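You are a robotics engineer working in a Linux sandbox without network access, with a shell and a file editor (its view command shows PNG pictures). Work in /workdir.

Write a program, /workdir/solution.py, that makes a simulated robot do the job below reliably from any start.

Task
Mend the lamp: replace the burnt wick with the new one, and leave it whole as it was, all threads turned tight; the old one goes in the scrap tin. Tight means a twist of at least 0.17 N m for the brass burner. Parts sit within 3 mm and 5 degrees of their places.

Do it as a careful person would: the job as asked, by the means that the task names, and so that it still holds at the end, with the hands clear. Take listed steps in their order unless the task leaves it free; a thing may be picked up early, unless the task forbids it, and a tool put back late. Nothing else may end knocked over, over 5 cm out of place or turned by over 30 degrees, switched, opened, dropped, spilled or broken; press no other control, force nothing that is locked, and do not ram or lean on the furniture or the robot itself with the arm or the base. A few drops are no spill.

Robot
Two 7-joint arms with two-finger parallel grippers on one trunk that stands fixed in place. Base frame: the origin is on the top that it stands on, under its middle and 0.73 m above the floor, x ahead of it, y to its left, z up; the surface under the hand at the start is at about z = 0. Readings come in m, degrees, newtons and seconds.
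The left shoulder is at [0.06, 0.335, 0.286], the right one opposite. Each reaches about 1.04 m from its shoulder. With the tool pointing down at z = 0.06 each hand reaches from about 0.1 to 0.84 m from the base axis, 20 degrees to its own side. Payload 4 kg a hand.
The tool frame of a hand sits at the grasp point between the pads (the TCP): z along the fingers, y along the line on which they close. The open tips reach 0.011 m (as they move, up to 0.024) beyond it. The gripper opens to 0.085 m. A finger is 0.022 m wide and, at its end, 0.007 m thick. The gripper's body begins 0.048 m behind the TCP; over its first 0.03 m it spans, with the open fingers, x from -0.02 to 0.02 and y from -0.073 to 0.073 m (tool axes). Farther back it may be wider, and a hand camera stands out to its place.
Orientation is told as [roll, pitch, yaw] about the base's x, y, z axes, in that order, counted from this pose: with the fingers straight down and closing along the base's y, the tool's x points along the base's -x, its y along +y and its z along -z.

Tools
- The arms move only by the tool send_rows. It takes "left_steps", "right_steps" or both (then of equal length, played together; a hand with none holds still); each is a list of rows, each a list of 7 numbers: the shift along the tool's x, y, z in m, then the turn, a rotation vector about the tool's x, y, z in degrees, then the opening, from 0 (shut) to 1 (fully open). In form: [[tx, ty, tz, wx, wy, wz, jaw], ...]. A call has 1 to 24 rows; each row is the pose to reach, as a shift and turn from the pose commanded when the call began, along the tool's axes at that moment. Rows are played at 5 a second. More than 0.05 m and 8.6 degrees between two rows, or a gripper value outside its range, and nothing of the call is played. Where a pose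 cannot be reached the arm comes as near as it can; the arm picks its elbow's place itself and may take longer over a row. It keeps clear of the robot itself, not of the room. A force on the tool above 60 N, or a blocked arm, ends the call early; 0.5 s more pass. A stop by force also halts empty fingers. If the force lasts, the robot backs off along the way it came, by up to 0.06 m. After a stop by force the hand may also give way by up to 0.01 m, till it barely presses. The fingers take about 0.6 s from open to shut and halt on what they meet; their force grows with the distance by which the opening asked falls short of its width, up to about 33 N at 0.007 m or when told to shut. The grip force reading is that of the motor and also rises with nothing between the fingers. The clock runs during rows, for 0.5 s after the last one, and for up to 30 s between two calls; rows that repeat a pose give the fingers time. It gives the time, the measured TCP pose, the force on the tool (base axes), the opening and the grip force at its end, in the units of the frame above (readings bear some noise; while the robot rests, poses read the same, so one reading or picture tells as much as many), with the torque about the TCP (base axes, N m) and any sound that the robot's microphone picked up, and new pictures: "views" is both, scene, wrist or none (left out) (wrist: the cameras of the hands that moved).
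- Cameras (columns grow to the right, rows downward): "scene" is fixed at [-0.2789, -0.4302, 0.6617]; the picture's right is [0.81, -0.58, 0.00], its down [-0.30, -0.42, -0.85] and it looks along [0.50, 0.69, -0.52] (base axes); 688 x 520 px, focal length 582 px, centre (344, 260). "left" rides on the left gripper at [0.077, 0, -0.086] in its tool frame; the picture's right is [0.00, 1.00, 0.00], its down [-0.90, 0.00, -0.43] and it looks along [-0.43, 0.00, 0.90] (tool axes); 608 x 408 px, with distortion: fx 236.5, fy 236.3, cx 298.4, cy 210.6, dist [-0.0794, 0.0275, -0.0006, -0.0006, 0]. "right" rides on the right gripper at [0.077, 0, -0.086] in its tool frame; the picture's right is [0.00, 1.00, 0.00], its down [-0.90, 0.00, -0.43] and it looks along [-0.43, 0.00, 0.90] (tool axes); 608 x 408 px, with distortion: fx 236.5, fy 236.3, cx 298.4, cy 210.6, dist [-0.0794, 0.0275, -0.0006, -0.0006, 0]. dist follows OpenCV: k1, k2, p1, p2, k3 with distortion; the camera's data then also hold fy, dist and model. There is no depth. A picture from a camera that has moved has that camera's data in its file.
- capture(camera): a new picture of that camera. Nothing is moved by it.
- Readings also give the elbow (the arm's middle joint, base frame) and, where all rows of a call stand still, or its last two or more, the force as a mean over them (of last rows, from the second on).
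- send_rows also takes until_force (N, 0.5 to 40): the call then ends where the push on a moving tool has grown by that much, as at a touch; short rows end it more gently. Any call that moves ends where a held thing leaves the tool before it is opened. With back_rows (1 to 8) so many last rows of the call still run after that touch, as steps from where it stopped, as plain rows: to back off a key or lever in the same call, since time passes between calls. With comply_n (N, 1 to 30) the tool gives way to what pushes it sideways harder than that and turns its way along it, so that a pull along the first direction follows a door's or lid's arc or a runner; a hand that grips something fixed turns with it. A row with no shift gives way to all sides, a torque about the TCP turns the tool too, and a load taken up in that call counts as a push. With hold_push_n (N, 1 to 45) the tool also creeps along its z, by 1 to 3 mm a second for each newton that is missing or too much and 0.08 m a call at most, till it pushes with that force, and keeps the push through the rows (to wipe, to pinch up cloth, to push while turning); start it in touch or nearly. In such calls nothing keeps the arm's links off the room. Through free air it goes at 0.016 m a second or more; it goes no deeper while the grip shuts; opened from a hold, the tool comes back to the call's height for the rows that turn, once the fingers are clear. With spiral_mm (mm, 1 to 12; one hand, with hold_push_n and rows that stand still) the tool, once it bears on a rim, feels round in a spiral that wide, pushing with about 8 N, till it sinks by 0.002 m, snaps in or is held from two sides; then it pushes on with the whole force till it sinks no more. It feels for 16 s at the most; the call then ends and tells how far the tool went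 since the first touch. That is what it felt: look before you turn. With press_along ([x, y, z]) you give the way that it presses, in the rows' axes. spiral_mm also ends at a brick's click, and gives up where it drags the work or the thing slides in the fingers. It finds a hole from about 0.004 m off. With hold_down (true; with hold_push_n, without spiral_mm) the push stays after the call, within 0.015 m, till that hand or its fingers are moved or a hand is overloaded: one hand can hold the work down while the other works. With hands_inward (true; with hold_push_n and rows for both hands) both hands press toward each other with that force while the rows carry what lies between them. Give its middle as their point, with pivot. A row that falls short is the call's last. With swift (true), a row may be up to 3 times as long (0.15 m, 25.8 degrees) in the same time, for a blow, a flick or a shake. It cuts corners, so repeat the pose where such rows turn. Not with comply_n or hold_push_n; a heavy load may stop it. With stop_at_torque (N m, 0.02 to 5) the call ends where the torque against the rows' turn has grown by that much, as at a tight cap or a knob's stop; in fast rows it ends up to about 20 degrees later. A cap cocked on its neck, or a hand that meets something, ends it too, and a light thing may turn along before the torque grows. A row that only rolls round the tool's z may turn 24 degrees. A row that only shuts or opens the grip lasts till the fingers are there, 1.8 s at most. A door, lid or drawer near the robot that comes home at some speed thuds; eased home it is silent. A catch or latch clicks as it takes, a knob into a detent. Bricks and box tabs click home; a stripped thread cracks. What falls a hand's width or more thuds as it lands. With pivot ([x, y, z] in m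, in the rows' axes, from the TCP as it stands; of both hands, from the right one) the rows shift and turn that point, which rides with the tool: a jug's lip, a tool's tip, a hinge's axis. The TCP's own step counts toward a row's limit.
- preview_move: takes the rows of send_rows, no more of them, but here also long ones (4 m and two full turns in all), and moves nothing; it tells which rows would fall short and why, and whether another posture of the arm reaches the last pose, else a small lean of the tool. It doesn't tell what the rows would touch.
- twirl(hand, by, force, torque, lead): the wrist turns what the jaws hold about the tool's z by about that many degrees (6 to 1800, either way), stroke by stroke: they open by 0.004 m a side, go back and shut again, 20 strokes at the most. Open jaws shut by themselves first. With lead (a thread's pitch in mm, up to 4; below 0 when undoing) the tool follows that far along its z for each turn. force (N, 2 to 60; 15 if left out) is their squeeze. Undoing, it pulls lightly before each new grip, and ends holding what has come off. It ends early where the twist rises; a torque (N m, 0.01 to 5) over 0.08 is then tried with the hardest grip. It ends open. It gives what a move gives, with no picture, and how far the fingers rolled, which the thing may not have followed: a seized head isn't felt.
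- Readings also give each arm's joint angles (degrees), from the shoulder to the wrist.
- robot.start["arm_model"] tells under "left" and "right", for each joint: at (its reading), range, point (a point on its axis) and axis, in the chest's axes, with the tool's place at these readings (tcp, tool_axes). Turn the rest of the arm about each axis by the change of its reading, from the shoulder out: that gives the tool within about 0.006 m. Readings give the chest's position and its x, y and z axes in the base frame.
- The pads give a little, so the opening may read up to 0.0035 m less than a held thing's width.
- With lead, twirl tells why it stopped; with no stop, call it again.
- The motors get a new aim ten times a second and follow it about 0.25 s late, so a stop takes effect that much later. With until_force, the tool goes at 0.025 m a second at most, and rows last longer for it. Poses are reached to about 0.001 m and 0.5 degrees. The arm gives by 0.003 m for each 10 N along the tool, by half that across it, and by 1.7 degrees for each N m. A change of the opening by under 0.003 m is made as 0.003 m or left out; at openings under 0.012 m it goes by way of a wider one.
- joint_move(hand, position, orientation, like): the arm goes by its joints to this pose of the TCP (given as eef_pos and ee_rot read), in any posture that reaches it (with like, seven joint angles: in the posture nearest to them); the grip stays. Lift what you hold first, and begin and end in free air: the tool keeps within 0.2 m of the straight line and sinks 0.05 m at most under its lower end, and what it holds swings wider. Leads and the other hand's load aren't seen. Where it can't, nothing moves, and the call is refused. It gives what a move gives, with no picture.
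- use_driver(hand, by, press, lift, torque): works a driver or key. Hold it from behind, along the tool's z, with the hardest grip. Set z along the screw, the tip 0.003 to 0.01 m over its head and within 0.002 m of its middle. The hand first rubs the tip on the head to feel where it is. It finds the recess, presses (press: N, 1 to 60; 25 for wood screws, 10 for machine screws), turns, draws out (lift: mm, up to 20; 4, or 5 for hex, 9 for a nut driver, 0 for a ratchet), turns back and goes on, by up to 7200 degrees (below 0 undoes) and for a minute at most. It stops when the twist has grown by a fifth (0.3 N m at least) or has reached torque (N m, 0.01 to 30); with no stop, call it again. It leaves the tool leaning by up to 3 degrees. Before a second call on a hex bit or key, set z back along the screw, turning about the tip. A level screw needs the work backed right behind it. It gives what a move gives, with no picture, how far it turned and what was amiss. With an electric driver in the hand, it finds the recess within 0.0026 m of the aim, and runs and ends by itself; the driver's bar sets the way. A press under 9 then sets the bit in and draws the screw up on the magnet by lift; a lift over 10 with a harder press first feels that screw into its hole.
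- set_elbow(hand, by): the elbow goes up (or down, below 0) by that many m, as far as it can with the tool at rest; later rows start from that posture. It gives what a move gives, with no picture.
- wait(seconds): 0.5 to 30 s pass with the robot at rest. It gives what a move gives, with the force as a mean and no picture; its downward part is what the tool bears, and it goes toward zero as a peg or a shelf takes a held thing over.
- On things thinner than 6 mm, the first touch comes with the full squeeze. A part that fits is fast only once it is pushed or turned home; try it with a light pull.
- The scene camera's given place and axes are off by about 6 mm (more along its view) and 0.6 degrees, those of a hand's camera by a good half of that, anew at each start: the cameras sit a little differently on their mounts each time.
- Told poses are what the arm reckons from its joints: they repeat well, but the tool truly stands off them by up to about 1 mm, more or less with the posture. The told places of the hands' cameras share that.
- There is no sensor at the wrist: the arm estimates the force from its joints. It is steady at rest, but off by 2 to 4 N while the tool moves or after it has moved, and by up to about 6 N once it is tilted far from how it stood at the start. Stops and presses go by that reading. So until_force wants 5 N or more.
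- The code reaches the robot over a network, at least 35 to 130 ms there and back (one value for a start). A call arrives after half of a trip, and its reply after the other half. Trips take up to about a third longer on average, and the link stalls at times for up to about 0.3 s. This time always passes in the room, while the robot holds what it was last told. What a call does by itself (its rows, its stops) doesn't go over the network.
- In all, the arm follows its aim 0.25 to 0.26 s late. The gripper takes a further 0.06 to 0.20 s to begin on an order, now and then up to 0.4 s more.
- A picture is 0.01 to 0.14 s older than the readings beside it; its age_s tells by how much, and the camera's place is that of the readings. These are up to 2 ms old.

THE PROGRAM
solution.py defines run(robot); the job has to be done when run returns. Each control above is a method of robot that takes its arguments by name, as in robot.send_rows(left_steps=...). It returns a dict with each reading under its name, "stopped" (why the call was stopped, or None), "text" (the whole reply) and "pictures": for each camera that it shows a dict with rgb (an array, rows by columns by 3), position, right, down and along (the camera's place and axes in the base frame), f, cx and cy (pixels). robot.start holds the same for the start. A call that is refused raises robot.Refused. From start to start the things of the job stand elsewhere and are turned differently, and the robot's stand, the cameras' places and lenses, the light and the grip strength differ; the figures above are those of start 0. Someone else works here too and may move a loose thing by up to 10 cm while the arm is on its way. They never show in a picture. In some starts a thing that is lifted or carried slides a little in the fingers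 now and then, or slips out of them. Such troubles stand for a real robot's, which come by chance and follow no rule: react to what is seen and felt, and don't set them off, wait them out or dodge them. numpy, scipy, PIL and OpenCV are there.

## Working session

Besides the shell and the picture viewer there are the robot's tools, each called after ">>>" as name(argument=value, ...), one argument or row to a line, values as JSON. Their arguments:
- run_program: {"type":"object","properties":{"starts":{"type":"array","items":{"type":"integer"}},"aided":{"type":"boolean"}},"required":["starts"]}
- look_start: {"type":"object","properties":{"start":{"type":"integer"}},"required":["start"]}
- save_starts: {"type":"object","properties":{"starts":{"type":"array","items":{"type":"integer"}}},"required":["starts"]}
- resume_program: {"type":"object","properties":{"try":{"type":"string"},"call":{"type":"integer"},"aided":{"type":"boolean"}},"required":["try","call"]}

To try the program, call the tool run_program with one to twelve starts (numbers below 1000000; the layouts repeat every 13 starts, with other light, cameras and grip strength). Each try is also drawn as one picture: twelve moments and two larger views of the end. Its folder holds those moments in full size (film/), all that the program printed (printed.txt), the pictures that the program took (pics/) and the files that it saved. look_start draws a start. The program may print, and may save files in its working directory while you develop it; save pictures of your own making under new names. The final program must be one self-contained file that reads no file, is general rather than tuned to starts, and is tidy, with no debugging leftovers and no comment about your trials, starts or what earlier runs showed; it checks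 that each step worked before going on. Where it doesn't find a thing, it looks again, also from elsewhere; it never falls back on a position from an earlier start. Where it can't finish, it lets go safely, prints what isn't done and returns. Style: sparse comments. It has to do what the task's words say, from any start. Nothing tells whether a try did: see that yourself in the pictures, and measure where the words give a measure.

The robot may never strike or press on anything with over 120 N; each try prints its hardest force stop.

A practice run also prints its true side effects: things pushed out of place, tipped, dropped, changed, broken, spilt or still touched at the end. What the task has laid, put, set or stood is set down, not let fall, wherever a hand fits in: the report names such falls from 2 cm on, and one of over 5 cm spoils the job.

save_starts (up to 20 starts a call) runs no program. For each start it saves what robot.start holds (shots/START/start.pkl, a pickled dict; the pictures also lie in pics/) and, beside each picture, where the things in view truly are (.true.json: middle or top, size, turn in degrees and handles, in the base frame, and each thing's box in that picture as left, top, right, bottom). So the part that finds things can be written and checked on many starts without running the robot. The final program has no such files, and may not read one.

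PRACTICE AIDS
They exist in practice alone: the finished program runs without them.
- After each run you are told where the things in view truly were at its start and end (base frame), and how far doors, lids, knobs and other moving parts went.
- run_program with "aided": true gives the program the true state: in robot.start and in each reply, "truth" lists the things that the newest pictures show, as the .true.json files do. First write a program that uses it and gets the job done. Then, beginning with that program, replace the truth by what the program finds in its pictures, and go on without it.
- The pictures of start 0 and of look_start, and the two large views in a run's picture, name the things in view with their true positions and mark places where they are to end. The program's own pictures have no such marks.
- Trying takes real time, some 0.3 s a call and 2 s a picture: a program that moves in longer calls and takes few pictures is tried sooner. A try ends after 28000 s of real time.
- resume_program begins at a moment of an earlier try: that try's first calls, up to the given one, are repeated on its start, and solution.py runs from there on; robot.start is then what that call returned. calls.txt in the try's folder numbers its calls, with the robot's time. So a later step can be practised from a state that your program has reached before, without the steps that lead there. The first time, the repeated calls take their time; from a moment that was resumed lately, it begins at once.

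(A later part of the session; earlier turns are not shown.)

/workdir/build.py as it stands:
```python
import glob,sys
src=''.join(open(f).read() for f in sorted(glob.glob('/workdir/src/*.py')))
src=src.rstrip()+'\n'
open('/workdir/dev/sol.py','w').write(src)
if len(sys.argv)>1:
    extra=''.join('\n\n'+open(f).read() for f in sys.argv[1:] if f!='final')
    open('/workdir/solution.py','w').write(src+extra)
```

```bash
cd /workdir && cat src/a_head* src/b_shapes* src/c_view*
```

```text
"""Mend the oil lamp: chimney and burner off, wicks swapped, burner and chimney on."""
from dataclasses import dataclass, replace
from functools import cached_property
from operator import itemgetter

import cv2
import numpy as np
from scipy import ndimage
from scipy.linalg import block_diag
from scipy.spatial.transform import Rotation

X, Y, Z = np.eye(3)
DOWN = np.diag([-1.0, 1.0, -1.0])
FULL_GAP = 0.085


class Trouble(Exception):
    """A step did not work; the job looks again and carries on from what it finds."""


class GiveUp(Exception):
    """The job cannot be finished."""


def unit(v):
    return v / np.maximum(np.linalg.norm(v, axis=-1, keepdims=True), 1e-12)


def turn(vectors):
    return Rotation.from_rotvec(np.reshape(vectors, (-1, 3))).as_matrix().reshape(*np.shape(vectors), 3)


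def upright_tool(yaw):
    return turn(np.multiply.outer(yaw, Z)) @ DOWN


def at_height(points, z):
    return points * (X + Y) + np.multiply.outer(z, Z)


def apart(a, b):
    """The distance as seen from above."""
    return np.linalg.norm((a - b)[..., :2], axis=-1)


def rotation_between(a, b):
    """Rotation vectors, in the base frame, that take the axes a to the axes b."""
    product = b @ np.swapaxes(a, -1, -2)
    return Rotation.from_matrix(product.reshape(-1, 3, 3)).as_rotvec().reshape(*product.shape[:-2], 3)


def righting(axis):
    """The least rotation that stands this axis up."""
    return turn(unit(np.cross(axis, Z)) * np.arccos(np.clip(axis[2], -1, 1)))


def frame_along(axis):
    """Columns: two directions across the axis, then the axis."""
    first = unit(np.cross(Y if abs(axis[1]) < 0.9 else X, axis))
    return np.column_stack([first, np.cross(axis, first), axis])


# ---------------------------------------------------------------- the things

@dataclass(frozen=True, eq=False)
class Shape:
    """A solid of revolution, in m from its foot; the tin counts as one that lies.

    spots: (colour, height, aside, above), places in its picture, mirrored about the axis.
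    edges, outline: (kind, measures, shade) when it stands and when it lies; the shade falls off outward.
    solids: (bottom, top, radius) of cylinders that hide what lies behind them.
    likely, enough: the likeness and the share of its edges at which it counts as seen.
    seat, meets: the height of its foot on the lamp, and where the close fit begins.
    rest: the height of its axis when it lies.
    hold, lying_holds, width: where the fingers take it, and their gap then.
    """
    name: str
    height: float
    radius: float
    spots: tuple
    edges: tuple = ()
    outline: tuple = ()
    solids: tuple = ()
    likely: float = 0.38
    enough: float = 0.45
    seat: float = 0.0
    meets: float = 0.0
    rest: float = 0.0
    hold: float = 0.0
    lying_holds: tuple = ()
    width: float = 0.0


@dataclass(frozen=True)
class Body:
    shape: Shape
    foot: np.ndarray
    axis: np.ndarray

    def point(self, height):
        return self.foot + height * self.axis

    @property
    def middle(self):
        return self.point(self.shape.height / 2)

    @property
    def top(self):
        return self.point(self.shape.height)

    @property
    def stands(self):
        return self.axis[2] > 0.7

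    @property
    def edges(self):
        return self.shape.edges if self.stands else self.shape.outline


def resting(shape, spot, axis):
    """The shape standing or lying with its middle over this spot of a surface."""
    if axis[2] > 0.7:
        return Body(shape, spot, Z)
    axis = unit(at_height(axis, 0))
    return Body(shape, spot + shape.rest * Z - shape.height / 2 * axis, axis)


def wick(name, cloth, tip, shade, edges):
    spots = ((tip, 0.046, 0.0095, 0), (tip, 0.04, 0.005, 0), (cloth, 0.026, 0.006, -0.003),
             ("brass", 0.004, 0.004, -0.008), ("brass", 0.003, 0.009, -0.005), ("table", 0.012, 0.021, 0),
             ("table", 0.038, 0.02, 0), ("table", 0, 0.008, -0.021), ("table", 0.046, 0.008, 0.019))
    outline = (("end", (0.0, 0.0141), "brass"), ("side", (0.004, 0.013, 0.0115, 0.0115), "brass"),
               ("side", (0.015, 0.029, 0.0115, 0.0115), shade), ("side", (0.032, 0.045, 0.0115, 0.0115), shade),
               ("end", (0.046, 0.0115), shade))
    return Shape(name, 0.046, 0.014, spots, (*edges, ("rim", (0.0024, 0.0141), "brass")), outline, ((0.0, 0.0455, 0.011),),
                 seat=0.120, meets=0.162, rest=0.013, hold=0.036, lying_holds=(0.03,), width=0.0225)


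NEW_WICK = wick("new wick", "pale", "pale", "blue", (
    ("rim", (0.046, 0.01146), "light"), ("rim", (0.046, 0.0082), "dark"),
    ("side", (0.015, 0.044, 0.0115, 0.0115), "grey"), ("rim", (0.0139, 0.0115), "blue")))
OLD_WICK = wick("old wick", "thing", "dark", "grey", (
    ("rim", (0.046, 0.0115), "dark"), ("rim", (0.0466, 0.00835), "dark"),
    ("side", (0.035, 0.045, 0.0114, 0.0114), "dark"), ("rim", (0.0332, 0.0115), "dark")))
BURNER = Shape(
    "burner", 0.046, 0.0255,
    spots=(("brass", 0.018, 0.019, 0), ("brass", 0.014, 0.008, -0.014), ("brass", 0.032, 0.009, 0),
           ("brass", 0.046, 0.0125, 0), ("table", 0.018, 0.035, 0), ("table", 0, 0.015, -0.031),
           ("table", 0.046, 0.018, 0.026)),
    edges=(("rim", (0.0457, 0.01426), "light"), ("rim", (0.0463, 0.01195), "dark"), ("rim", (0.0341, 0.0245), "light"),
           ("side", (0.028, 0.043, 0.0143, 0.0141), "any"), ("rim", (0.0228, 0.0255), "light"),
           ("rim", (0.0155, 0.0257), "brass")),
    outline=(("end", (0.0, 0.0185), "brass"), ("side", (0.001, 0.013, 0.0185, 0.0185), "brass"),
             ("side", (0.016, 0.0225, 0.0255, 0.0255), "brass"), ("side", (0.037, 0.045, 0.0142, 0.0142), "brass"),
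             ("end", (0.046, 0.0142), "brass")),
    solids=((0.0, 0.016, 0.0185), (0.016, 0.0225, 0.0243), (0.0225, 0.0452, 0.0133)),
    likely=0.45, enough=0.33, seat=0.112, meets=0.154, rest=0.0248, hold=0.026, lying_holds=(0.02,), width=0.0507)
CHIMNEY = Shape(
    "chimney", 0.150, 0.0215,
    spots=(*(("glass", height, 0.009, 0) for height in (0.005, 0.04, 0.075, 0.11, 0.145)),
           *(("clear", height, 0.03, 0) for height in (0.01, 0.075, 0.14)),
           ("clear", 0, 0.008, -0.03), ("clear", 0.15, 0.008, 0.026)),
    edges=(("rim", (0.150, 0.0178), "warm"), ("rim", (0.150, 0.0159), "cool"), ("rim", (0.001, 0.0214), "warm"),
           ("side", (0.07, 0.145, 0.0176, 0.0176), "any"), ("side", (0.002, 0.035, 0.0206, 0.0206), "warm")),
    outline=(("end", (0.0, 0.021), "grey"), ("side", (0.003, 0.038, 0.0205, 0.0205), "grey"),
             ("side", (0.056, 0.1, 0.0166, 0.0166), "grey"), ("side", (0.115, 0.147, 0.0166, 0.0166), "grey"),
             ("end", (0.15, 0.017), "grey")),
    likely=0.4, enough=0.4, seat=0.128, meets=0.146, rest=0.02, hold=0.127, lying_holds=(0.115, 0.14, 0.075), width=0.0353)
LAMP = Shape(
    "lamp", 0.162, 0.064,
    spots=(("red", 0.069, 0.047, 0), ("red", 0.069, 0.036, -0.025), ("red", 0.069, 0.012, -0.038),
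           ("red", 0.069, 0.043, 0.015), ("brass", 0.112, 0.016, -0.006), ("table", 0.069, 0.066, 0.015),
           ("table", 0.069, 0.05, 0.045), ("table", 0, 0.073, -0.02), ("table", 0, 0.035, -0.068)),
    edges=(("rim", (0.003, 0.064), "shadow"), ("ball", (0.0688, 0.0549, 0.0293), "red"),
           ("rim", (0.1014, 0.022), "light"), ("rim", (0.162, 0.0065), "light")),
    solids=((0.060, 0.078, 0.0535), (0.050, 0.088, 0.044), (0.088, 0.1115, 0.018), (0.112, 0.160, 0.007)),
    likely=0.5)
TIN = Shape(
    "tin", 0.12, 0.045,
    spots=(*(("pale", height, aside, 0) for height in (0.012, 0.06, 0.108) for aside in (0.01, 0.033)),
           *(("table", height, 0.058, 0) for height in (0.015, 0.06, 0.105)),
           ("table", -0.018, 0.022, 0), ("table", 0.138, 0.022, 0)),
    outline=(("tray", (0.013, 0.045, 0.06), "light"),), likely=0.8, rest=0.013)
MENDED = [NEW_WICK, BURNER, CHIMNEY]
THREAD_RISE, TIN_FLOOR = 0.003, 0.004


def stacked(parts):
    """The lamp with these parts on it, and the edges that can be trusted then."""
    edges, solids = list(LAMP.edges), list(LAMP.solids)
    for part in parts:
        solids += [(bottom + part.seat, min(top + part.seat, 0.161), radius) for bottom, top, radius in part.solids]
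        if part is not BURNER and (part is CHIMNEY or CHIMNEY not in parts):
            for kind, measures, shade in part.edges:
                heights = 2 if kind == "side" else 1
                if measures[0] > 0.01:
                    edges.append((kind, (*np.add(measures[:heights], part.seat), *measures[heights:]), shade))
    return replace(LAMP, edges=tuple(edges), solids=tuple(solids))


# ---------------------------------------------------------------- pictures

SHADES = {"light": (0.33, 0.34, 0.33), "dark": (-0.33, -0.34, -0.33), "red": (0.8, -0.8, 0.0),
          "brass": (0.4, 0.4, -0.8), "blue": (0.0, 0.0, 1.0), "warm": (1.0, 0.0, 0.0), "cool": (-1.0, 0.0, 0.0),
          "grey": (0.8, 0.0, -0.8), "shadow": (0.0, 0.0, -1.0)}
TABLE_TINT = np.float32([-0.18, 0.02, 0.16])


def sample(image, uv):
    flat = uv.reshape(-1, 2).astype(np.float32)
    count = len(flat)
    flat = np.resize(flat, (count // 1024 + 1, 1024, 2))
    values = cv2.remap(image, flat, None, cv2.INTER_LINEAR, borderMode=cv2.BORDER_REPLICATE)
    return values.reshape(-1, *image.shape[2:])[:count].reshape(uv.shape[:-1] + image.shape[2:])


def ramp(values, zero, one):
    return np.clip((values - zero) / (one - zero), 0, 1)


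def tip_reach(gap):
    return 0.011 + 0.013 * (1.0 - min(gap / FULL_GAP, 1.0) ** 2.5)


class Mount:
    """Where a hand's camera is told to sit on the tool, how it sits off that (shift, turn), and how well this is known."""
    SPREAD = np.array([0.0035] * 3 + [0.006] * 3)

    def __init__(self, picture, tool_position, tool_axes):
        self.place = (picture["position"] - tool_position) @ tool_axes
        self.axes = tool_axes.T @ np.array([picture["right"], picture["down"], picture["along"]], float).T
        self.offset, self.certainty, self.checks = np.zeros(6), np.eye(6), 0


class View:
    """A picture of a hand's camera."""

    def __init__(self, picture, tool_position, tool_axes, gap, mount):
        self.image = cv2.GaussianBlur(picture["rgb"].astype(np.float32), (0, 0), 0.6)
        self.told_centre, self.told_axes = tool_position + tool_axes @ mount.place, tool_axes @ mount.axes
        self.focal = np.array([picture["f"], picture.get("fy", picture["f"])])
        self.middle = np.array([picture["cx"], picture["cy"]])
        self.dist = np.array(picture.get("dist", np.zeros(5)), float)
        self.tool_position, self.tool_axes, self.mount = tool_position, tool_axes, mount
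        self.open = self._beside_fingers(gap)

    @cached_property
    def colours(self):
        """How well each pixel goes with each kind of surface, judged against the table's blue."""
        logs = np.log(self.image + 6)
        plain = (logs[..., 2] > logs[..., 0] + 0.1) & (logs[..., 2] > logs[..., 1]) & (self.open > 0)
        table = np.median(logs[plain], 0) if plain.any() else np.median(logs, (0, 1)) + TABLE_TINT
        red, green, blue = np.moveaxis(logs - table + TABLE_TINT, -1, 0)
        bright, cool = (red + green + blue) / 3, (blue - red) / (TABLE_TINT[2] - TABLE_TINT[0])
        around = cv2.medianBlur(np.clip(cool * 100, 0, 255).astype(np.uint8), 61) / np.float32(100)
        table = ramp(cool, 0.35, 0.6) * ramp(bright, -1.1, -0.7)
        glass = ramp(around - cool, 0.06, 0.18) * ramp(cool, -0.1, 0.15)
        return {"table": table, "thing": 1 - table, "glass": glass, "clear": table * (1 - glass),
                "red": ramp(red - green, 0.25, 0.5) * ramp(blue - green, -0.15, -0.03),
                "brass": ramp(green - blue, 0.2, 0.4) * ramp(red - green, -0.05, 0.05) * ramp(red + blue - 2 * green, 0.25, 0.1),
                "floor": ramp(red - green, 0.22, 0.35) * ramp(green - blue, 0.05, 0.12) * ramp(red + blue - 2 * green, 0.05, 0.15),
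                "pale": ramp(cool, 0.55, 0.3) * ramp(cool, -1.1, -0.7) * ramp(bright, -1.0, -0.6),
                "dark": ramp(bright, -0.4, -0.8) * ramp(np.abs(cool), 0.8, 0.5)}

    @property
    def centre(self):
        return self.told_centre + self.told_axes @ self.mount.offset[:3]

    def project(self, points):
        local = (points - self.centre) @ (self.told_axes @ turn(self.mount.offset[3:]))
        depth = np.maximum(local[..., 2], 1e-3)
        x, y = np.clip(local[..., 0] / depth, -3, 3), np.clip(local[..., 1] / depth, -3, 3)
        k1, k2, p1, p2, k3 = self.dist
        rr = x * x + y * y
        scale = 1 + rr * (k1 + rr * (k2 + rr * k3))
        bent = np.stack([x * scale + 2 * p1 * x * y + p2 * (rr + 2 * x * x),
                         y * scale + 2 * p2 * x * y + p1 * (rr + 2 * y * y)], -1)
        return bent * self.focal + self.middle

    def shows(self, uv):
        return sample(self.open, uv) > 0.5

    def _beside_fingers(self, gap):
        mask = np.ones(self.image.shape[:2], np.float32)
        mask[:3], mask[round(0.88 * len(mask)):], mask[:, :3], mask[:, -3:] = 0, 0, 0, 0
        half, tip = gap / 2, tip_reach(gap)
        pad = [(0.011, y, z) for y in (half, half + 0.008) for z in (tip - 0.001, tip - 0.038)]
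        pad.append((0.007, half + 0.018, tip - 0.02))
        links = [(0.015, half + 0.002, tip - 0.041), (0.014, half + 0.034, tip - 0.038), (0.014, 0.074, -0.07),
                 (0.02, 0.008, -0.08), (0.02, 0.04, -0.085)]
        for part in (pad, links):
            for side in (1, -1):
                corners = np.array([(s * x, side * y, z) for x, y, z in part for s in (1, -1)])
                uv = self.project(self.tool_position + corners @ self.tool_axes.T)
                cv2.fillConvexPoly(mask, cv2.convexHull(np.clip(uv, -3000, 3000).astype(np.int32)), 0.0)
        return cv2.erode(mask, np.ones((3, 3), np.uint8))


def edge_points(kind, measures, eye):
    """Points of one edge as seen from the eye, with their tangents and outward directions (body frame)."""
    angle = np.arange(48) * np.pi / 24
    ring = np.stack([np.cos(angle), np.sin(angle), 0 * angle], -1)
    if kind == "rim":
        return ring * measures[1] + measures[0] * Z, np.cross(Z, ring), ring
    if kind == "tray":
        outward = np.repeat([Y, -Y, Z, -Z], 12, 0)
        tangents = np.cross(X, outward)
        points = (outward + np.tile(np.linspace(-0.7, 0.7, 12), 4)[:, None] * tangents) * measures
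        return points + (np.sign(eye[0]) * measures[0], 0, measures[2]), tangents, outward
    if kind == "ball":
        middle, scale = measures[0] * Z, np.array([measures[1], measures[1], measures[2]])
        sight = (eye - middle) / scale
        across = ring @ frame_along(unit(sight)).T
        inverse = 1 / (sight @ sight)
        points = middle + scale * (sight * inverse + np.sqrt(1 - inverse) * across)
        return points, scale * np.cross(unit(sight), across), scale * across
    if kind == "end":
        way = 1 if measures[0] else -1
        angle = np.arctan2(eye[1], eye[0]) + np.pi * (way * (eye[2] - measures[0]) > 0) + np.linspace(-1, 1, 16)
        ring = np.stack([np.cos(angle), np.sin(angle), 0 * angle], -1)
        return ring * measures[1] + measures[0] * Z, np.cross(Z, ring), way * Z + 0 * ring
    z0, z1, r0, r1 = measures
    slope = (r1 - r0) / (z1 - z0)
    facing = (r0 + slope * (eye[2] - z0)) / max(np.hypot(eye[0], eye[1]), 1e-6)
    angle = np.arctan2(eye[1], eye[0]) + np.arccos(np.clip(facing, -1, 1)) * np.repeat([1, -1], 12)
    ring = np.stack([np.cos(angle), np.sin(angle), 0 * angle], -1)
    z = np.tile(np.linspace(z0, z1, 12), 2)[:, None]
    points = ring * (r0 + slope * (z - z0)) + z * Z
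    keep = np.full(24, abs(facing) < 0.9)
    return points[keep], (Z + slope * ring)[keep], ring[keep]


def hidden(points, eye, bodies):
    result = np.zeros(points.shape[:-1], bool)
    for body in bodies:
        frame = frame_along(body.axis)
        start = (points - body.foot) @ frame
        way = (eye - points) @ frame
        rise = np.where(np.abs(way[..., 2]) < 1e-9, 1e-9, way[..., 2])
        nearest = -np.sum(start[..., :2] * way[..., :2], -1) / (np.sum(way[..., :2] ** 2, -1) + 1e-12)
        for bottom, top, radius in body.shape.solids:
            a, b = (bottom - start[..., 2]) / rise, (top - start[..., 2]) / rise
            low, high = np.maximum(np.minimum(a, b), 0), np.minimum(np.maximum(a, b), 1)
            t = np.minimum(np.maximum(nearest, low), high)
            result |= (low < high) & (np.linalg.norm(start[..., :2] + t[..., None] * way[..., :2], axis=-1) < radius)
    return result


def trace(view, body, edge, others, reach):
    """Looks across one edge of the body. Gives its visible points, picture normals, found places and strengths."""
    kind, measures, shade = edge
    frame = frame_along(body.axis)
    points, tangents, outward = (v @ frame.T for v in edge_points(kind, measures, (view.centre - body.foot) @ frame))
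    points = points + body.foot
    uv = view.project(points)
    normals = unit(view.project(points + 1e-4 * unit(tangents)) - uv)[:, ::-1] * [1, -1]
    normals *= np.sign(np.sum(normals * (view.project(points + 1e-4 * unit(outward)) - uv), -1))[:, None]
    seen = view.shows(uv + 2 * normals) & view.shows(uv - 2 * normals)
    seen &= ~hidden(points + 0.001 * unit(outward), view.centre, [body, *others])
    points, uv, normals = points[seen], uv[seen], normals[seen]
    steps = np.arange(-reach - 1.0, reach + 1.01, 0.5)
    colours = sample(view.image, uv[:, None] + steps[:, None] * normals[:, None])
    drop = colours[:, :-2] - colours[:, 2:]
    drop = np.linalg.norm(drop, axis=-1) / np.sqrt(3) if shade == "any" else drop @ SHADES[shade]
    left, mid, right = drop[:, :-2], drop[:, 1:-1], drop[:, 2:]
    merit = np.where((mid >= left) & (mid > right) & (mid > 0), np.sqrt(np.abs(mid)), 0.0)
    merit = merit * np.exp(-(steps[2:-2] / reach) ** 2)
    rows, best = np.arange(len(uv)), np.argmax(merit, 1)
    a, b, c = left[rows, best], mid[rows, best], right[rows, best]
    offset = steps[2:-2][best] + 0.25 * (a - c) / np.minimum(a - 2 * b + c, -1e-6)
    strength = np.where(merit[rows, best] > 0, b, 0.0)
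    return points, normals, np.sum(uv * normals, -1) + np.where(strength > 0, offset, 0.0), strength


def moved(body, twist):
    """The body shifted by twist[:3] and turned by twist[3:] about its middle."""
    axis = turn(twist[3:]) @ body.axis
    return replace(body, foot=body.middle + twist[:3] - body.shape.height / 2 * axis, axis=axis)


def shift(direction, spread):
    return np.concatenate([direction * spread, np.zeros(3)])


def swing(direction, spread):
    return np.concatenate([np.zeros(3), direction * spread])


ON_TABLE = (shift(X, 0.02), shift(Y, 0.02))
STANDING = (*ON_TABLE, shift(Z, 0.0004), swing(X, 0.005), swing(Y, 0.005))
LYING = (*ON_TABLE, shift(Z, 0.001), swing(X, 0.04), swing(Y, 0.04), swing(Z, 0.2))


def fit(views, body, freedoms=STANDING, others=(), reaches=(8, 8, 6, 4, 3, 2, 2), calibrate=False):
    """Lays the body's edges on the pictures. Gives the body and the share of its edges that were found."""
    basis, mount = np.array(freedoms), views[0].mount
    count, start, offset = len(basis), body, mount.offset
    prior = block_diag(np.eye(count), mount.certainty) if calibrate else np.eye(count)
    state = np.zeros(len(prior))
    for reach in reaches:
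        traces = [[np.concatenate(column) for column in
                   zip(*(trace(view, body, edge, others, reach) for edge in start.edges))] for view in views]
        found, strength = (np.concatenate([t[k] for t in traces]) for k in (2, 3))
        if len(found) < 30:
            mount.offset = offset
            return start, 0.0

        def predict(change):
            twist = change[:count] @ basis
            if calibrate:
                mount.offset = offset + (state + change)[count:] * Mount.SPREAD
            places = [t[0] + twist[:3] + np.cross(twist[3:], t[0] - body.middle) for t in traces]
            return np.concatenate([np.sum(view.project(p) * t[1], -1) for view, p, t in zip(views, places, traces)])

        now = predict(np.zeros(len(state)))
        slopes = np.column_stack([(predict(step) - now) / 1e-3 for step in 1e-3 * np.eye(len(state))])
        change = np.zeros(len(state))
        for scale in (reach / 2, reach / 4, reach / 4):
            error = found - now - slopes @ change
            weight = 0.5 * np.minimum(strength / 10, 1) ** 2 / (1 + (error / scale) ** 2) ** 2
            square = (slopes.T * weight) @ slopes + prior
            change = np.linalg.solve(square, (slopes.T * weight) @ (found - now) - prior @ state)
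        support = np.mean((np.abs(found - predict(change)) < 1.0) & (strength > 2.5))
        state = state + change
        body = moved(start, state[:count] @ basis)
    if calibrate and support > body.shape.enough:
        mount.certainty = np.linalg.inv(np.linalg.inv(square)[count:, count:])
        mount.checks += 1
    else:
        mount.offset = offset
    return body, support
```

```bash
cd /workdir && cat src/d_find* src/e_plan* src/f_hands*
```

```text
# ---------------------------------------------------------------- finding things

AREA = np.array([(-0.3, -0.6, 0.0), (0.66, 0.6, 0.0)])


def grid(low, high, step):
    return np.stack(np.meshgrid(*(np.arange(a, b + step / 2, step) for a, b in zip(low, high)), indexing="ij"), -1)


def round_spots(shape, axis):
    """Colours of a shape's spots, and a function that places them for middles and an eye."""
    spots = [(colour, height, side * aside, above) for colour, height, aside, above in shape.spots for side in (1, -1)]
    measures = np.array([spot[1:] for spot in spots]) - (shape.height / 2, 0, 0)

    def places(middles, eye):
        sight = unit(middles - eye)
        aside = unit(np.cross(sight, axis))
        return middles[:, None] + measures @ np.stack([axis + 0 * aside, aside, np.cross(aside, sight)], 1)

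    return [spot[0] for spot in spots], places


def likeness(view, spots, middles):
    """For each middle: how well the picture shows the thing there, and how much bare table it shows instead."""
    colours, places = spots
    uv = view.project(places(middles, view.centre))
    shown = view.shows(uv)
    inner = np.array([colour not in ("table", "clear") for colour in colours])
    match = np.stack([sample(view.colours[colour], uv[:, k]) for k, colour in enumerate(colours)], 1) * shown
    bare = sample(view.colours["clear"], uv[:, inner]) * shown[:, inner]
    return match[:, inner].mean(1) ** 2 * (0.2 + 0.8 * match[:, ~inner].mean(1)), bare.mean(1)


def search(views, options, middles, allowed):
    """For each set of spots the score and place of the best middle, judged by the two pictures that show it best."""
    scores, doubts = np.zeros((2, len(views), *allowed.shape))
    worth = np.zeros(scores.shape, bool)
    for k, view in enumerate(views):
        uv = view.project(middles)
        doubts[k] = view.shows(uv) * sample(view.colours["clear"], uv)
        worth[k] = view.shows(uv) & (sample(cv2.erode(view.colours["clear"], np.ones((5, 5))), uv) < 0.5)
    worth &= allowed & (ndimage.minimum_filter(doubts * ~worth, (1, 3, 3)).max(0) < 0.9)
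    for spots in options:
        for k, view in enumerate(views):
            scores[k][worth[k]], doubts[k][worth[k]] = likeness(view, spots, middles[worth[k]])
        total = np.sort(ndimage.maximum_filter(scores, (1, 3, 3)), 0)[-2:].mean(0) + 0.05 * scores.mean(0)
        total *= allowed * ramp(ndimage.minimum_filter(doubts, (1, 3, 3)).max(0), 0.9, 0.6)
        best = np.unravel_index(np.argmax(total), total.shape)
        yield total[best], middles[best]


class Ground:
    """What the pictures show of the table top and of the space above it."""
    CORNER, FAR, CELL = np.array([-0.4, -0.7, 0.0]), np.array([0.75, 0.7, 0.36]), 0.01

    def __init__(self):
        self.points = grid(self.CORNER, self.FAR, self.CELL)
        self.empty, self.covered = np.zeros((2, *self.points.shape[:3]), bool)
        self.top = np.zeros(self.points.shape[:2], bool)
        self.room, self.margin = np.ones(self.empty.shape), np.zeros(self.top.shape)

    def add(self, view):
        uv = view.project(self.points)
        shown = view.shows(uv)
        table = shown & (sample(view.colours["table"], uv) > 0.6)
        self.top |= table[..., 0]
        self.empty |= table | shown & (sample(cv2.medianBlur(view.colours["floor"], 5), uv) > 0.5)
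        self.covered |= shown

    def settle(self, posts):
        """Works out the distances to all that is neither one of these posts nor the robot."""
        full = self.covered & (self.points[..., 2] < 0.29)
        for x, y, radius, height in posts:
            distance = apart(self.points[:, :, 0], np.array([x, y, 0]))
            self.empty |= (distance < radius + 0.03)[..., None] & (self.points[..., 2] < height + 0.06)
            self.top |= distance < radius + 0.02
            if height >= LAMP.height:
                self.empty |= (distance < 0.135)[..., None] & (self.points[..., 2] > 0.1)
        for rod in (*MAST, *PEDESTALS.values()):
            self.empty |= rod_distance(self.points, rod) < 0.035
        lumps, _ = ndimage.label(ndimage.binary_opening(full & ~self.empty, np.ones((2, 2, 2))))
        full = (lumps > 0) & np.isin(lumps, lumps[..., :3])
        self.room = ndimage.distance_transform_edt(~full) * self.CELL
        self.margin = ndimage.distance_transform_edt(np.pad(self.top, 1))[1:-1, 1:-1] * self.CELL

    def cells(self, points):
        index = np.rint((points - self.CORNER) / self.CELL).astype(int)
        return tuple(np.moveaxis(np.clip(index, 0, np.array(self.empty.shape) - 1), -1, 0))

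    def distance(self, points):
        return self.room[self.cells(points)] + np.maximum(points[..., 2] - self.FAR[2], 0)

    def free_radius(self, points):
        return self.margin[self.cells(points)[:2]]

    def over_table(self, points):
        """Whether table was seen round these places."""
        return ndimage.uniform_filter(self.top.astype(float), 17)[self.cells(points)[:2]] > 0.25


def find(views, ground, shape, avoid, near=None, lying=False):
    """The score and place of the likeliest such thing on the table. avoid: (place, radius) of where it is not."""
    height = shape.rest if lying else shape.height / 2
    low, high = AREA if near is None else (near - 0.14, near + 0.14)
    middles = grid(at_height(low, height), at_height(high, height), min(shape.radius / 4.5, 0.005))[:, :, 0]
    allowed = ground.over_table(middles)
    for place, radius in (*avoid, *((np.array(rod[0]), rod[2]) for rod in (MAST[0], *PEDESTALS.values()))):
        allowed &= apart(middles, place) > radius
    axes = turn(np.outer(np.arange(24) * np.pi / 12, Z)) @ X if lying else [Z]
    results = search(views, [round_spots(shape, axis) for axis in axes], middles, allowed)
    (score, middle), axis = max(zip(results, axes), key=lambda pair: pair[0][0])
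    return score, Body(shape, middle - shape.height / 2 * axis, axis)


# ---------------------------------------------------------------- arms and routes

SIDES = ("left", "right")
PARKED = np.radians([-8, -15, 0, 65, 0, 105, 0])
TRAVEL, OVER_LAMP, OVER_TIN, LOOK_BACK, PLAY = 0.36, 0.187, 0.06, 0.042, 0.018
CRAMPED, BLOCKED = 1.5, 10.0
FINGER_BALLS = np.array([(0.005, 0.0035, 0.014, 0.0065), (-0.005, 0.0035, 0.014, 0.0065), (0, 0.003, 0.0, 0.011), (0, 0.01, -0.018, 0.015)])
MAST = (((0.0, 0.0, 0.0), (0.0, 0.0, 0.02), 0.052), ((0.0, 0.0, 0.04), (0.0, 0.0, 0.08), 0.04),
        *(((-0.1, y, 0.107), (0.053, y, 0.107), 0.012) for y in (-0.02, 0.0, 0.02)),
        ((0.0, 0.0, 0.12), (-0.15, 0.0, 0.75), 0.022), ((-0.14, 0.0, 0.72), (-0.14, 0.0, 0.85), 0.09))
PEDESTALS = {side: ((0.06, y, 0.0), (0.06, y, 0.286), 0.055) for side, y in zip(SIDES, (0.33, -0.33))}
CAMERA = np.array([0.077, 0.0, -0.086])
HAND_BALLS = np.array([(0, 0.052, -0.048, 0.022), (0, -0.052, -0.048, 0.022), (0, 0.048, -0.078, 0.025),
                       (0, -0.048, -0.078, 0.025), (0, 0, -0.085, 0.04), (0, 0, -0.135, 0.046),
                       (0.08, 0, -0.098, 0.026), (0.055, 0.025, -0.165, 0.028), (0.055, -0.025, -0.165, 0.028),
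                       (0, 0, -0.19, 0.047), (0, 0, -0.25, 0.047), (0, 0, -0.31, 0.052)])


def rod_distance(points, rod):
    a, b = np.array(rod[0]), np.array(rod[1])
    t = np.clip((points - a) @ (b - a) / ((b - a) @ (b - a)), 0, 1)
    return np.linalg.norm(points - a - t[..., None] * (b - a), axis=-1) - rod[2]


def in_sight(point, tcps, tools):
    """Whether the robot's mast leaves a hand's camera a view of the point."""
    line = np.linspace(tcps + tools @ CAMERA, point + 0 * tcps, 20)
    return np.min([rod_distance(line, rod) for rod in MAST], (0, 1)) > 0.005


class Kinematics:
    def __init__(self, model, chest, chest_axes):
        self.zero = np.radians(model["at"])
        self.limits = np.radians(model["range"])
        self.points = chest + np.array(model["point"]) @ chest_axes
        self.axes = unit(np.array(model["axis"]) @ chest_axes)
        self.tcp = chest + np.array(model["tcp"]) @ chest_axes
        self.tool = Rotation.from_matrix((np.array(model["tool_axes"]) @ chest_axes).T).as_matrix()

    def chain(self, q):
        rotation = np.broadcast_to(np.eye(3), (len(q), 3, 3))
        offset = np.zeros((len(q), 3))
        points, axes = [], []
        for j, (point, axis) in enumerate(zip(self.points, self.axes)):
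            points.append(rotation @ point + offset)
            axes.append(rotation @ axis)
            angle = (q[:, j] - self.zero[j])[:, None, None]
            cross = np.cross(np.eye(3), axis)
            rotation = rotation @ (np.eye(3) + np.sin(angle) * cross + (1 - np.cos(angle)) * (cross @ cross))
            offset = points[-1] - rotation @ point
        return np.stack(points, 1), np.stack(axes, 1), rotation @ self.tcp + offset, rotation @ self.tool

    def reach(self, q, position, tool, rounds):
        """Least joint motion toward the poses, as the arm itself moves. Gives joints and what is missing."""
        for count in range(rounds + 1):
            points, axes, tcp, now = self.chain(q)
            error = np.concatenate([position - tcp, 0.3 * rotation_between(now, tool)], -1)
            if count == rounds:
                return q, np.linalg.norm(error, axis=-1)
            slopes = np.concatenate([np.cross(axes, tcp[:, None] - points), 0.3 * axes], -1)
            square = np.swapaxes(slopes, 1, 2) @ slopes + 1e-4 * np.eye(6)
            step = (slopes @ np.linalg.solve(square, error[..., None]))[..., 0]
            step /= np.maximum(np.abs(step).max(-1, keepdims=True) / 0.5, 1)
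            q = np.clip(q + step, *self.limits.T)

    def postures(self, position, tool):
        """Joint angles with several elbow places for each pose, and the index of the pose."""
        swivels = np.radians([-90, -60, -30, 0, 30, 60, 90])
        index = np.repeat(np.arange(len(position)), len(swivels))
        position, tool, swivel = position[index], tool[index], np.resize(swivels, len(index))
        q = np.tile(np.radians([0, 20, 0, 80, 0, 80, 0]), (len(index), 1))
        wrist = position - 0.31 * tool[..., 2] - self.points[1]
        q[:, 0] = (np.arctan2(wrist[:, 1], wrist[:, 0]) + 0.6 * swivel) * self.axes[0, 2]
        q[:, 2] = swivel * self.axes[0, 2]
        q[:, 1] += 0.4 * np.abs(swivel)
        _, axes, _, now = self.chain(q)
        q[:, 6] = np.clip(np.arctan2(np.sum(np.cross(now[..., 0], tool[..., 0]) * axes[:, 6], -1),
                                     np.sum(now[..., 0] * tool[..., 0], -1)), -2.8, 2.8)
        q, missing = self.reach(q, position, tool, 25)
        return q[missing < 0.001], index[missing < 0.001]

    def balls(self, q, gap):
        """Spheres that cover the fingers, the hand and the arm, in that order."""
        points, _, tcp, tool = self.chain(q)
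        local = np.vstack([FINGER_BALLS, FINGER_BALLS * (1, -1, 1, 1), HAND_BALLS])
        spread = np.multiply.outer(np.repeat([0.5, -0.5, 0], [4, 4, len(HAND_BALLS)]), Y) * np.reshape(gap, (-1, 1, 1))
        centres = [tcp[:, None] + (local[:, :3] + spread) @ np.swapaxes(tool, 1, 2)]
        for a, b, shares in ((5, 3, (0.25, 0.5, 0.75, 1.0)), (3, 1, (0.2, 0.4, 0.6))):
            centres.append(points[:, [a]] + np.array(shares)[:, None] * (points[:, [b]] - points[:, [a]]))
        return np.concatenate(centres, 1), np.concatenate([local[:, 3], [0.045, 0.045, 0.05, 0.06, 0.05, 0.045, 0.045]]), tcp, tool


@dataclass
class Room:
    """What an arm has to keep clear of: posts (x, y, radius, top), rods (its own pedestal first) and the rest."""
    posts: list
    rods: list
    ground: Ground

    def distance(self, centres, tcp, width=0.0):
        """Posts right under the hand are the ones it works on, and do not count."""
        result = self.ground.distance(centres) - width
        for x, y, radius, top in self.posts:
            out, up = np.hypot(centres[..., 0] - x, centres[..., 1] - y) - radius - width, centres[..., 2] - top
            distance = np.where((out > 0) & (up > 0), np.hypot(out, up), np.maximum(out, up))
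            distance[np.hypot(tcp[:, 0] - x, tcp[:, 1] - y) < max(0.012, radius / 2)] = 1.0
            result = np.minimum(result, distance)
        return result


def lack(clearance, wanted):
    return np.maximum(1 - clearance / wanted, 0) ** 2


def posture_cost(arm, room, q, gap, load=None):
    """0 for an easy posture with room to spare, BLOCKED and more where it touches.

    The arm keeps near the robot where the cameras have not looked for walls and shelves.
    load: the held part's foot in the tool's frame, and its radius.
    """
    centres, radii, tcp, tool = arm.balls(q, gap)
    table = (centres[:, 8:, 2] - radii[8:]).min(1)
    robot = np.min([(rod_distance(centres, rod) - radii).min(1) for rod in room.rods[1:]], 0)
    robot = np.minimum(robot, (rod_distance(centres, room.rods[0]) - radii)[:, :-7].min(1))
    things = (room.distance(centres, tcp) - radii + 0.007 * (np.arange(len(radii)) < 8)).min(1)
    if load is not None:
        foot = tcp + (tool @ load[0][..., None])[..., 0]
        things = np.minimum(things, 1.6 * room.distance(foot[:, None], tcp, load[1])[:, 0])
        robot = np.minimum(robot, np.min([rod_distance(foot, rod) for rod in room.rods], 0) - load[1])
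    joints = np.minimum(q - arm.limits[:, 0], arm.limits[:, 1] - q).min(1)
    x, y, z = np.moveaxis(centres, -1, 0)
    ahead = np.where(z + radii > 0.68, 0.44, 0.58)
    unseen = np.min([ahead - x - radii, x - radii + 0.18, 0.52 - np.abs(y) - radii], (0, 2))
    blocked = (things < 0.003) | (robot < 0.006) | (table < 0.002) | (unseen < 0.003)
    return (1.5 * lack(things, 0.03) + lack(table, 0.02) + lack(robot - 0.005, 0.04) + 0.5 * lack(joints, 0.3)
            + lack(unseen, 0.04) + 3 * np.maximum(0.45 - z[:, -4], 0) + BLOCKED * blocked)


def route_cost(arm, room, q, positions, tools, gap, load=None):
    """Follows routes (candidate, stop, ...) from the joints q. Gives each one's cost and last joints."""
    costs = []
    for k in range(1, positions.shape[1]):
        way, rotation = positions[:, k] - positions[:, k - 1], rotation_between(tools[:, k - 1], tools[:, k])
        count = int(max(np.linalg.norm(way, axis=1).max() / 0.04, np.linalg.norm(rotation, axis=1).max() / 0.3)) + 1
        for share in np.arange(1, count + 1) / count:
            q, missing = arm.reach(q, positions[:, k - 1] + share * way, turn(share * rotation) @ tools[:, k - 1], 2)
            costs.append(posture_cost(arm, room, q, gap, load) + BLOCKED * ramp(missing, 0.001, 0.004))
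    return np.max(costs, 0) + 0.5 * np.mean(costs, 0), q


def swing_cost(arm, room, start, q):
    """The cost of going by the joints from start to each of q."""
    shares = np.linspace(0.1, 1.0, 10)[:, None, None]
    between = (start + shares * (q - start)).reshape(-1, 7)
    return posture_cost(arm, room, between, FULL_GAP).reshape(len(shares), -1).max(0)


def pairs(*counts):
    return [index.ravel() for index in np.indices(counts)]


def grips(part, body, pitches):
    """Tool axes, TCP places and gaps that hold the part, and what speaks against each."""
    if body.stands:
        yaw, pitch = pairs(24, len(pitches))
        pitch = np.radians(pitches)[pitch]
        tools = righting(body.axis).T @ upright_tool(yaw * np.pi / 12) @ turn(np.outer(pitch, Y))
        return tools, np.tile(body.point(part.hold), (len(tools), 1)), np.full(len(tools), part.width), 0.5 * np.abs(pitch)
    kinds = [(askew, hold, part.width + abs(askew) / 3000) for askew in (0, 25, -25) for hold in part.lying_holds]
    kinds += [(90, part.height / 2, part.height)] * (part.height < 0.06)
    leans, rolls = np.radians([-40, -20, 0, 20, 28, 36, 44]), np.radians([0, 18, -18])
    kind, lean, roll, flip = pairs(len(kinds), len(leans), len(rolls), 2)
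    (askew, hold, gap), lean, roll = np.array(kinds)[kind].T, leans[lean], rolls[roll]
    heading = np.arctan2(body.axis[1], body.axis[0]) + np.radians(askew)
    tools = turn(np.outer(heading, Z)) @ turn(np.outer(roll, X)) @ turn(np.outer(lean, Y)) @ upright_tool(flip * np.pi)
    centres = body.foot + np.outer(hold, body.axis)
    low = np.abs(tools[:, 2]) @ (0.011, 0, tip_reach(part.width)) + np.abs(tools[:, 2, 1]) * (gap + PLAY) / 2 + 0.002
    back = np.maximum(low - centres[:, 2], 0) / -tools[:, 2, 2]
    against = 0.3 * np.abs(lean - 0.5 * (part is not OLD_WICK)) + np.abs(roll) + 0.6 * (askew != 0) + 0.2 * (hold != part.lying_holds[0])
    keep = (askew < 90) | (roll == 0)
    return tools[keep], (centres - back[:, None] * tools[..., 2])[keep], gap[keep], against[keep]


def approach(body, tcps, tools):
    """The stops on the way down to grips: high above, just clear of the part, and round it."""
    clear = max(body.top[2], body.middle[2] + body.shape.radius) + 0.04
    hover = tcps - tools[..., 2] * np.clip((tcps[:, 2] - clear) / tools[:, 2, 2], 0, 0.07)[:, None]
    return np.stack([at_height(hover, TRAVEL), hover, tcps], 1)


def carries(body, tcps, tools, ends, from_lamp, goal):
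    """Routes that take the held body to one of the bodies in ends.

    A lying body is stood up only by a hand that leans toward its top; where it is laid down again, such a grip must fit.
    Gives for each its grip's index, its end's index, its stops, their tool axes and what speaks against it.
    """
    yaws = np.radians([0, 40, -40, 85, -85, 135, -135])
    detours = np.array([*((aside, 0.035) for aside in (0, 0.07, -0.07, 0.16, -0.16)),
                        *((aside, 0.075) for aside in (0, 0.1, -0.1)), (0, OVER_LAMP)])
    upright = np.array([e.stands for e in ends])
    leaning = (tools[..., 2] @ body.axis < -0.25) & (np.abs(tools[..., 1] @ body.axis) < 0.5)
    choices = np.array(pairs(len(tcps), len(ends), len(yaws), len(detours)))
    grip, end, yaw, detour = choices[:, ~upright[choices[1]] | leaning[choices[0]]]
    start, (aside, cruise) = tcps[grip], detours[detour].T
    change = turn(np.outer(yaws[yaw], Z)) @ np.where(upright[end, None, None], righting(body.axis), np.eye(3))
    last = np.array([e.middle for e in ends])[end] + (change @ (start - body.middle)[..., None])[..., 0]
    last_tool = change @ tools[grip]
    hang = np.linalg.norm(start - body.foot, axis=1)
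    up = np.tile(Z, (len(grip), 1)) if from_lamp else -tools[grip, :, 2]
    first = start + up * ((hang + (OVER_LAMP if from_lamp else cruise) - start[:, 2]) / up[:, 2]).clip(0)[:, None]
    hover = at_height(last, hang + {LAMP: OVER_LAMP, TIN: OVER_TIN, None: 0.035}[goal])
    before = hover - bool(goal) * LOOK_BACK * unit(at_height(last_tool[..., 0], 0))
    via = at_height((first + before) / 2 + aside[:, None] * unit(np.cross(Z, before - first)), hang + cruise)

    def shoulder(point):
        inward = point + np.minimum(apart(via, point) / 2, 0.08)[:, None] * unit(at_height(via - point, 0))
        return at_height(inward, np.maximum(point[:, 2], via[:, 2]))

    stops = np.stack([start, first, shoulder(first), via, shoulder(before), before, hover, last, at_height(last, TRAVEL)], 1)
    shares = np.array([0, 0, 0.15, 0.5, 0.85, 1, 1, 1, 1])
    axes = turn(shares[:, None] * rotation_between(tools[grip], last_tool)[:, None]) @ tools[grip][:, None]
    laid = ~upright[end] & (goal is None)
    stops[laid, -1] = last[laid]
    heading = np.arctan2(*(change[laid] @ body.axis).T[1::-1])
    heading_now = np.arctan2(last_tool[laid, 1, 0], last_tool[laid, 0, 0])
    axes[laid, -1] = turn(np.outer(heading, Z)) @ turn(0.5 * Y) @ upright_tool(np.pi * (np.cos(heading - heading_now) > 0))
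    length = np.linalg.norm(np.diff(stops[:, 1:6], axis=1), axis=2).sum(1)
    return grip, end, stops, axes, length + 0.03 * np.abs(yaws[yaw]) + 1.5 * cruise + 3 * laid


# ---------------------------------------------------------------- the robot's controls

class Hand:
    """One arm with its gripper and camera. readings is shared between the two; aim is the pose last commanded."""

    def __init__(self, robot, side, readings):
        self.robot, self.side, self.readings = robot, side, readings
        self.arm = Kinematics(readings["arm_model"][side], np.array(readings["chest position"]),
                              np.array(readings["chest axes"]))
        self.aim, self.opening = (self.position, self.tool), 1.0
        self.mount = Mount(self.picture(), *self.aim)
        joints, _, (tcp,), (tool,) = self.arm.chain(PARKED[None])
        self.parking = tcp, tool
        self.parked_rods = [(joints[0, 1], joints[0, 3], 0.06), (joints[0, 3], joints[0, 5], 0.055), (joints[0, 5], tcp, 0.075)]

    def read(self, name):
        return np.array(self.readings[f"{self.side}_{name}"], float)

    @property
    def position(self):
        return self.read("eef_pos")

    @property
    def tool(self):
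        return Rotation.from_euler("xyz", self.read("ee_rot"), degrees=True).as_matrix() @ DOWN

    @property
    def joints(self):
        return np.radians(self.read("joint angles"))

    @property
    def gap(self):
        return float(self.read("finger_gap"))

    def call(self, control, **arguments):
        """Gives why the call was stopped, or an empty text."""
        reply = getattr(self.robot, control)(**arguments)
        self.readings.update(reply)
        return reply["stopped"] or ""

    def row(self, position, tool):
        start, axes = self.aim
        steps = np.concatenate([(position - start) @ axes, np.degrees(rotation_between(axes, tool) @ axes)])
        return np.append(steps, self.opening)

    def play(self, rows, **options):
        (start, axes), rows = self.aim, np.array(rows)
        stopped = self.call("send_rows", **{f"{self.side}_steps": rows.tolist()}, **options)
        self.aim = start + axes @ rows[-1, :3], axes @ turn(np.radians(rows[-1, 3:6]))
        if stopped or np.linalg.norm(self.aim[0] - self.position) > 0.005:
            self.aim = self.position, self.tool
        return stopped

    def glide(self, position, tool=None, step=0.04, **options):
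        """Goes straight to the pose. Gives why it was stopped, or an empty text."""
        tool = self.aim[1] if tool is None else tool
        for _ in range(4):
            row = self.row(position, tool)
            count = int(max(np.linalg.norm(row[:3]) / step, np.linalg.norm(row[3:6]) / 8)) + 1
            stopped = self.play([np.append(row[:6] * k / count, self.opening) for k in range(1, min(count, 24) + 1)], **options)
            if stopped or count <= 24:
                break
        return stopped

    def move(self, position, tool=None, step=0.04):
        stopped = self.glide(position, tool, step)
        if stopped:
            raise Trouble(stopped)
        if np.linalg.norm(self.position - position) > 0.006:
            raise Trouble(f"the {self.side} hand fell short")

    def feel(self, position, tool=None, force=6, step=0.004):
        """Goes slowly toward the pose till it meets something. Gives whether it did."""
        return self.touched(self.glide(position, tool, step, until_force=force))

    def level(self, z):
        """The commanded place, at another height."""
        return at_height(self.aim[0], z)

    def roll(self, degrees, deeper=0.0, per_row=10, **options):
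        """Turns about the tool's axis. Gives whether a rising twist stopped it."""
        count = int(np.ceil(abs(degrees) / per_row))
        rows = [[0, 0, deeper, 0, 0, degrees * k / count, self.opening] for k in range(count + 1)]
        return self.touched(self.play(rows, **options))

    @staticmethod
    def touched(stopped):
        if stopped and "asked" not in stopped:
            raise Trouble(stopped)
        return bool(stopped)

    def grip(self, gap):
        self.opening = float(np.clip(gap / FULL_GAP, 0, 1))
        self.play([[0, 0, 0, 0, 0, 0, self.opening]])

    def can_follow(self, positions, tools):
        rows = [self.row(position, tool).tolist() for position, tool in zip(positions, tools)]
        try:
            return "fall short" not in self.robot.preview_move(**{f"{self.side}_steps": rows})["text"]
        except self.robot.Refused:
            return False

    def swing_to(self, q, position, tool):
        orientation = Rotation.from_matrix(tool @ DOWN).as_euler("xyz", degrees=True)
        try:
            stopped = self.call("joint_move", hand=self.side, position=position.tolist(),
                                orientation=orientation.tolist(), like=np.degrees(q).tolist())
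        except self.robot.Refused:
            return False
        self.aim = (position, tool) if np.linalg.norm(position - self.position) < 0.002 else (self.position, self.tool)
        if stopped:
            raise Trouble(stopped)
        return True

    def picture(self):
        return self.robot.capture(camera=self.side)["pictures"][self.side]

    def look(self):
        return View(self.picture(), self.position, self.tool, self.gap, self.mount)
```

```bash
cd /workdir && cat src/g_scene*; python3 build.py dev/trace.py dev/drop.py; cp -r src tmp/src_023
```

```text
# ---------------------------------------------------------------- what is where


class Scene:
    """places: the things on the table. fitted: the parts on the lamp, from the bottom up."""

    def __init__(self):
        self.ground = Ground()
        self.places, self.bumps = {}, []
        self.missing = [LAMP, TIN, NEW_WICK]
        self.fitted = [OLD_WICK, BURNER, CHIMNEY]
        self.tight, self.loose, self.scrapped = True, False, False

    def seat(self, part):
        rise = THREAD_RISE if part is BURNER and self.loose else 0.0
        return Body(part, self.places[LAMP].point(part.seat + rise), self.places[LAMP].axis)

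    def body(self, part):
        return self.seat(part) if part in self.fitted else self.places[part]

    def lose(self, thing):
        if thing in self.fitted:
            self.fitted.remove(thing)
        if thing not in self.missing:
            self.missing.append(thing)

    def forget(self, part):
        self.places.pop(part, None)
        self.missing = [thing for thing in self.missing if thing is not part]

    def scrap(self):
        self.forget(OLD_WICK)
        self.scrapped = True

    def posts(self, without=None):
        posts = []
        for thing, body in self.places.items():
            if thing is LAMP:
                on = [part for part in self.fitted if part is not without]
                radius, top = max([0.008] + [p.radius for p in on]), max([LAMP.height] + [p.seat + p.height for p in on])
                posts += [(*body.foot[:2], *size) for size in ((0.064, 0.015), (0.056, 0.09), (0.045, 0.112), (radius, top))]
            elif thing is not without and body.stands:
                posts.append((*body.foot[:2], thing.radius, body.top[2]))
            elif thing is not without:
                inset = min(thing.radius, thing.height / 2)
                heights = np.linspace(inset, thing.height - inset, 2 + round(thing.height / thing.radius / 2))
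                posts += [(*body.point(h)[:2], thing.radius, 2 * thing.rest) for h in heights]
                if thing is TIN:
                    corners = body.middle + np.array([(1, 1), (1, -1), (-1, 1), (-1, -1)]) @ (0.04 * body.axis, 0.025 * np.cross(Z, body.axis))
                    posts += [(*corner[:2], 0.02, 2 * thing.rest) for corner in corners]
        return posts

    def take_in(self, views):
        for view in views:
            self.ground.add(view)
        self.identify(views)
        self.ground.settle(self.posts())

    def guesses(self, views, thing, near=None):
        """The likeliest place of the thing in each posture that it can have, with its score."""
        avoid = [(body.middle, other.radius + 0.008) for other, body in self.places.items()
                 if other is not thing and other not in self.missing]
        postures = [lying for lying, edges in ((False, thing.edges), (True, thing.outline)) if edges]
        return [find(views, self.ground, thing, avoid, near, lying) for lying in postures]

    def identify(self, views, near=False):
        """Looks for the missing things in these pictures."""
        for thing in list(self.missing):
            old = self.places.get(thing)
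            if near and old is None:
                continue
            guesses = self.guesses(views, thing, old.middle if near else None)
            score, body = max((guess for guess in guesses if not near or guess[1].stands == old.stands), key=itemgetter(0))
            if score > thing.likely * (0.8 if near else 1):
                self.places[thing] = body
                self.missing.remove(thing)

    def notice(self, view):
        """Follows up things whose places show bare table."""
        for thing, body in self.places.items():
            if likeness(view, round_spots(thing, body.axis), body.middle[None])[1][0] > 0.6:
                self.lose(thing)
        if self.missing:
            names = ", ".join(thing.name for thing in self.missing)
            self.identify([view], near=True)
            raise Trouble(f"not where it was: {names}")

    def refine(self, views, body, others, calibrate):
        thing = body.shape
        if body.stands:
            start = Body(stacked(self.fitted) if thing is LAMP else thing, at_height(body.top, 0), Z)
            body, support = fit(views, start, STANDING, others, calibrate=calibrate)
            return replace(body, shape=thing), support
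        size = views[0].focal[0] * thing.radius / np.linalg.norm(body.middle - views[0].centre)
        reaches = np.ceil(np.geomspace(min(0.6 * size, 20), 1.5, 8))
        same, reverse = (max((fit(views, resting(thing, at_height(body.middle + along * axis, 0), axis), LYING, others, reaches)
                              for along in (0, 0.008, -0.008)), key=itemgetter(1)) for axis in (body.axis, -body.axis))
        return reverse if reverse[1] > same[1] + 0.1 else same

    def measure(self, views, thing, others=(), calibrate=False):
        """Measures a thing on the table afresh, where it was or nearby."""
        old = self.places[thing]
        body, support = self.refine(views, old, others, calibrate)
        if support < thing.enough + 0.1 * (not old.stands):
            guesses = [guess for score, guess in self.guesses(views[-1:], thing, old.middle) if score > 0.6 * thing.likely]
            body, support = max([(body, support), *(self.refine(views, guess, others, calibrate) for guess in guesses)],
                                key=itemgetter(1))
        if support < thing.enough:
            self.lose(thing)
            raise Trouble(f"the {thing.name} is not to be seen")
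        self.places[thing] = body
        if apart(body.middle, old.middle) > 0.02 or thing is not TIN and body.axis @ old.axis < 0.9:
            raise Trouble(f"the {thing.name} has moved")

    def lamp_is_lifted(self, view, held):
        lamp, _ = fit([view], replace(self.places[LAMP], shape=stacked(self.fitted)), (*STANDING, shift(Z, 0.01)), [held])
        return lamp.foot[2] > 0.005

    def on_seat(self, view, part):
        """Where the part sits on the lamp, or None if it is not seen there."""
        others = [self.seat(other) for other in self.fitted if other is not part]
        freedoms = (shift(X, 0.001), shift(Y, 0.001), shift(Z, 0.0005), swing(X, 0.02), swing(Y, 0.02))
        body, support = fit([view], self.seat(part), freedoms, others, reaches=(4, 3, 2, 2))
        placed = np.linalg.norm(body.foot - self.seat(part).foot) < 0.003 and body.axis[2] > np.cos(0.07)
        return body if placed and support > part.enough else None

    def burner_rise(self, view):
        """How far the burner stands above the end of its thread."""
        lamp, freedoms = self.places[LAMP], (shift(X, 0.0001), shift(Y, 0.0001), shift(Z, 0.002))
        starts = [Body(BURNER, lamp.point(BURNER.seat + rise), lamp.axis) for rise in np.arange(7) * 0.0015]
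        body, _ = max((fit([view], start, freedoms, [self.seat(self.fitted[0])], reaches=(3, 2, 2)) for start in starts),
                      key=itemgetter(1))
        return max(body.foot[2] - starts[0].foot[2], 0.0)

    def shows_in_tin(self, view):
        """Whether the old wick's black end is seen against the tin's floor."""
        floor = at_height(self.places[TIN].middle, 0) + grid((-0.03, -0.03, 0.01), (0.03, 0.03, 0.045), 0.005)
        uv = view.project(floor)
        return np.mean(view.shows(uv) * sample(view.colours["dark"], uv)) > 0.02

    def free_spots(self, part, source, shoulder):
        """Some places on the table to set the part, each with what speaks against it."""
        points = grid((0.0, -0.42, 0.0), (0.4, 0.42, 0.0), 0.015).reshape(-1, 3)
        free = np.minimum(self.ground.free_radius(points), self.ground.distance(points + 0.12 * Z))
        for x, y, radius, _ in self.posts(without=part) + self.bumps:
            free = np.minimum(free, apart(points, np.array([x, y, 0])) - radius)
        against = 10 * np.maximum(0.1 - free, 0) + apart(points, source)
        against += 5 * np.maximum(np.abs(apart(points, shoulder) - 0.4) - 0.15, 0)
        against[free < part.radius + 0.025] = np.inf
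        spots = []
        while len(spots) < 6 and np.isfinite(against.min()):
            best = np.argmin(against)
            spots.append((points[best], against[best]))
            against[apart(points, points[best]) < 0.06] = np.inf
        return spots
```

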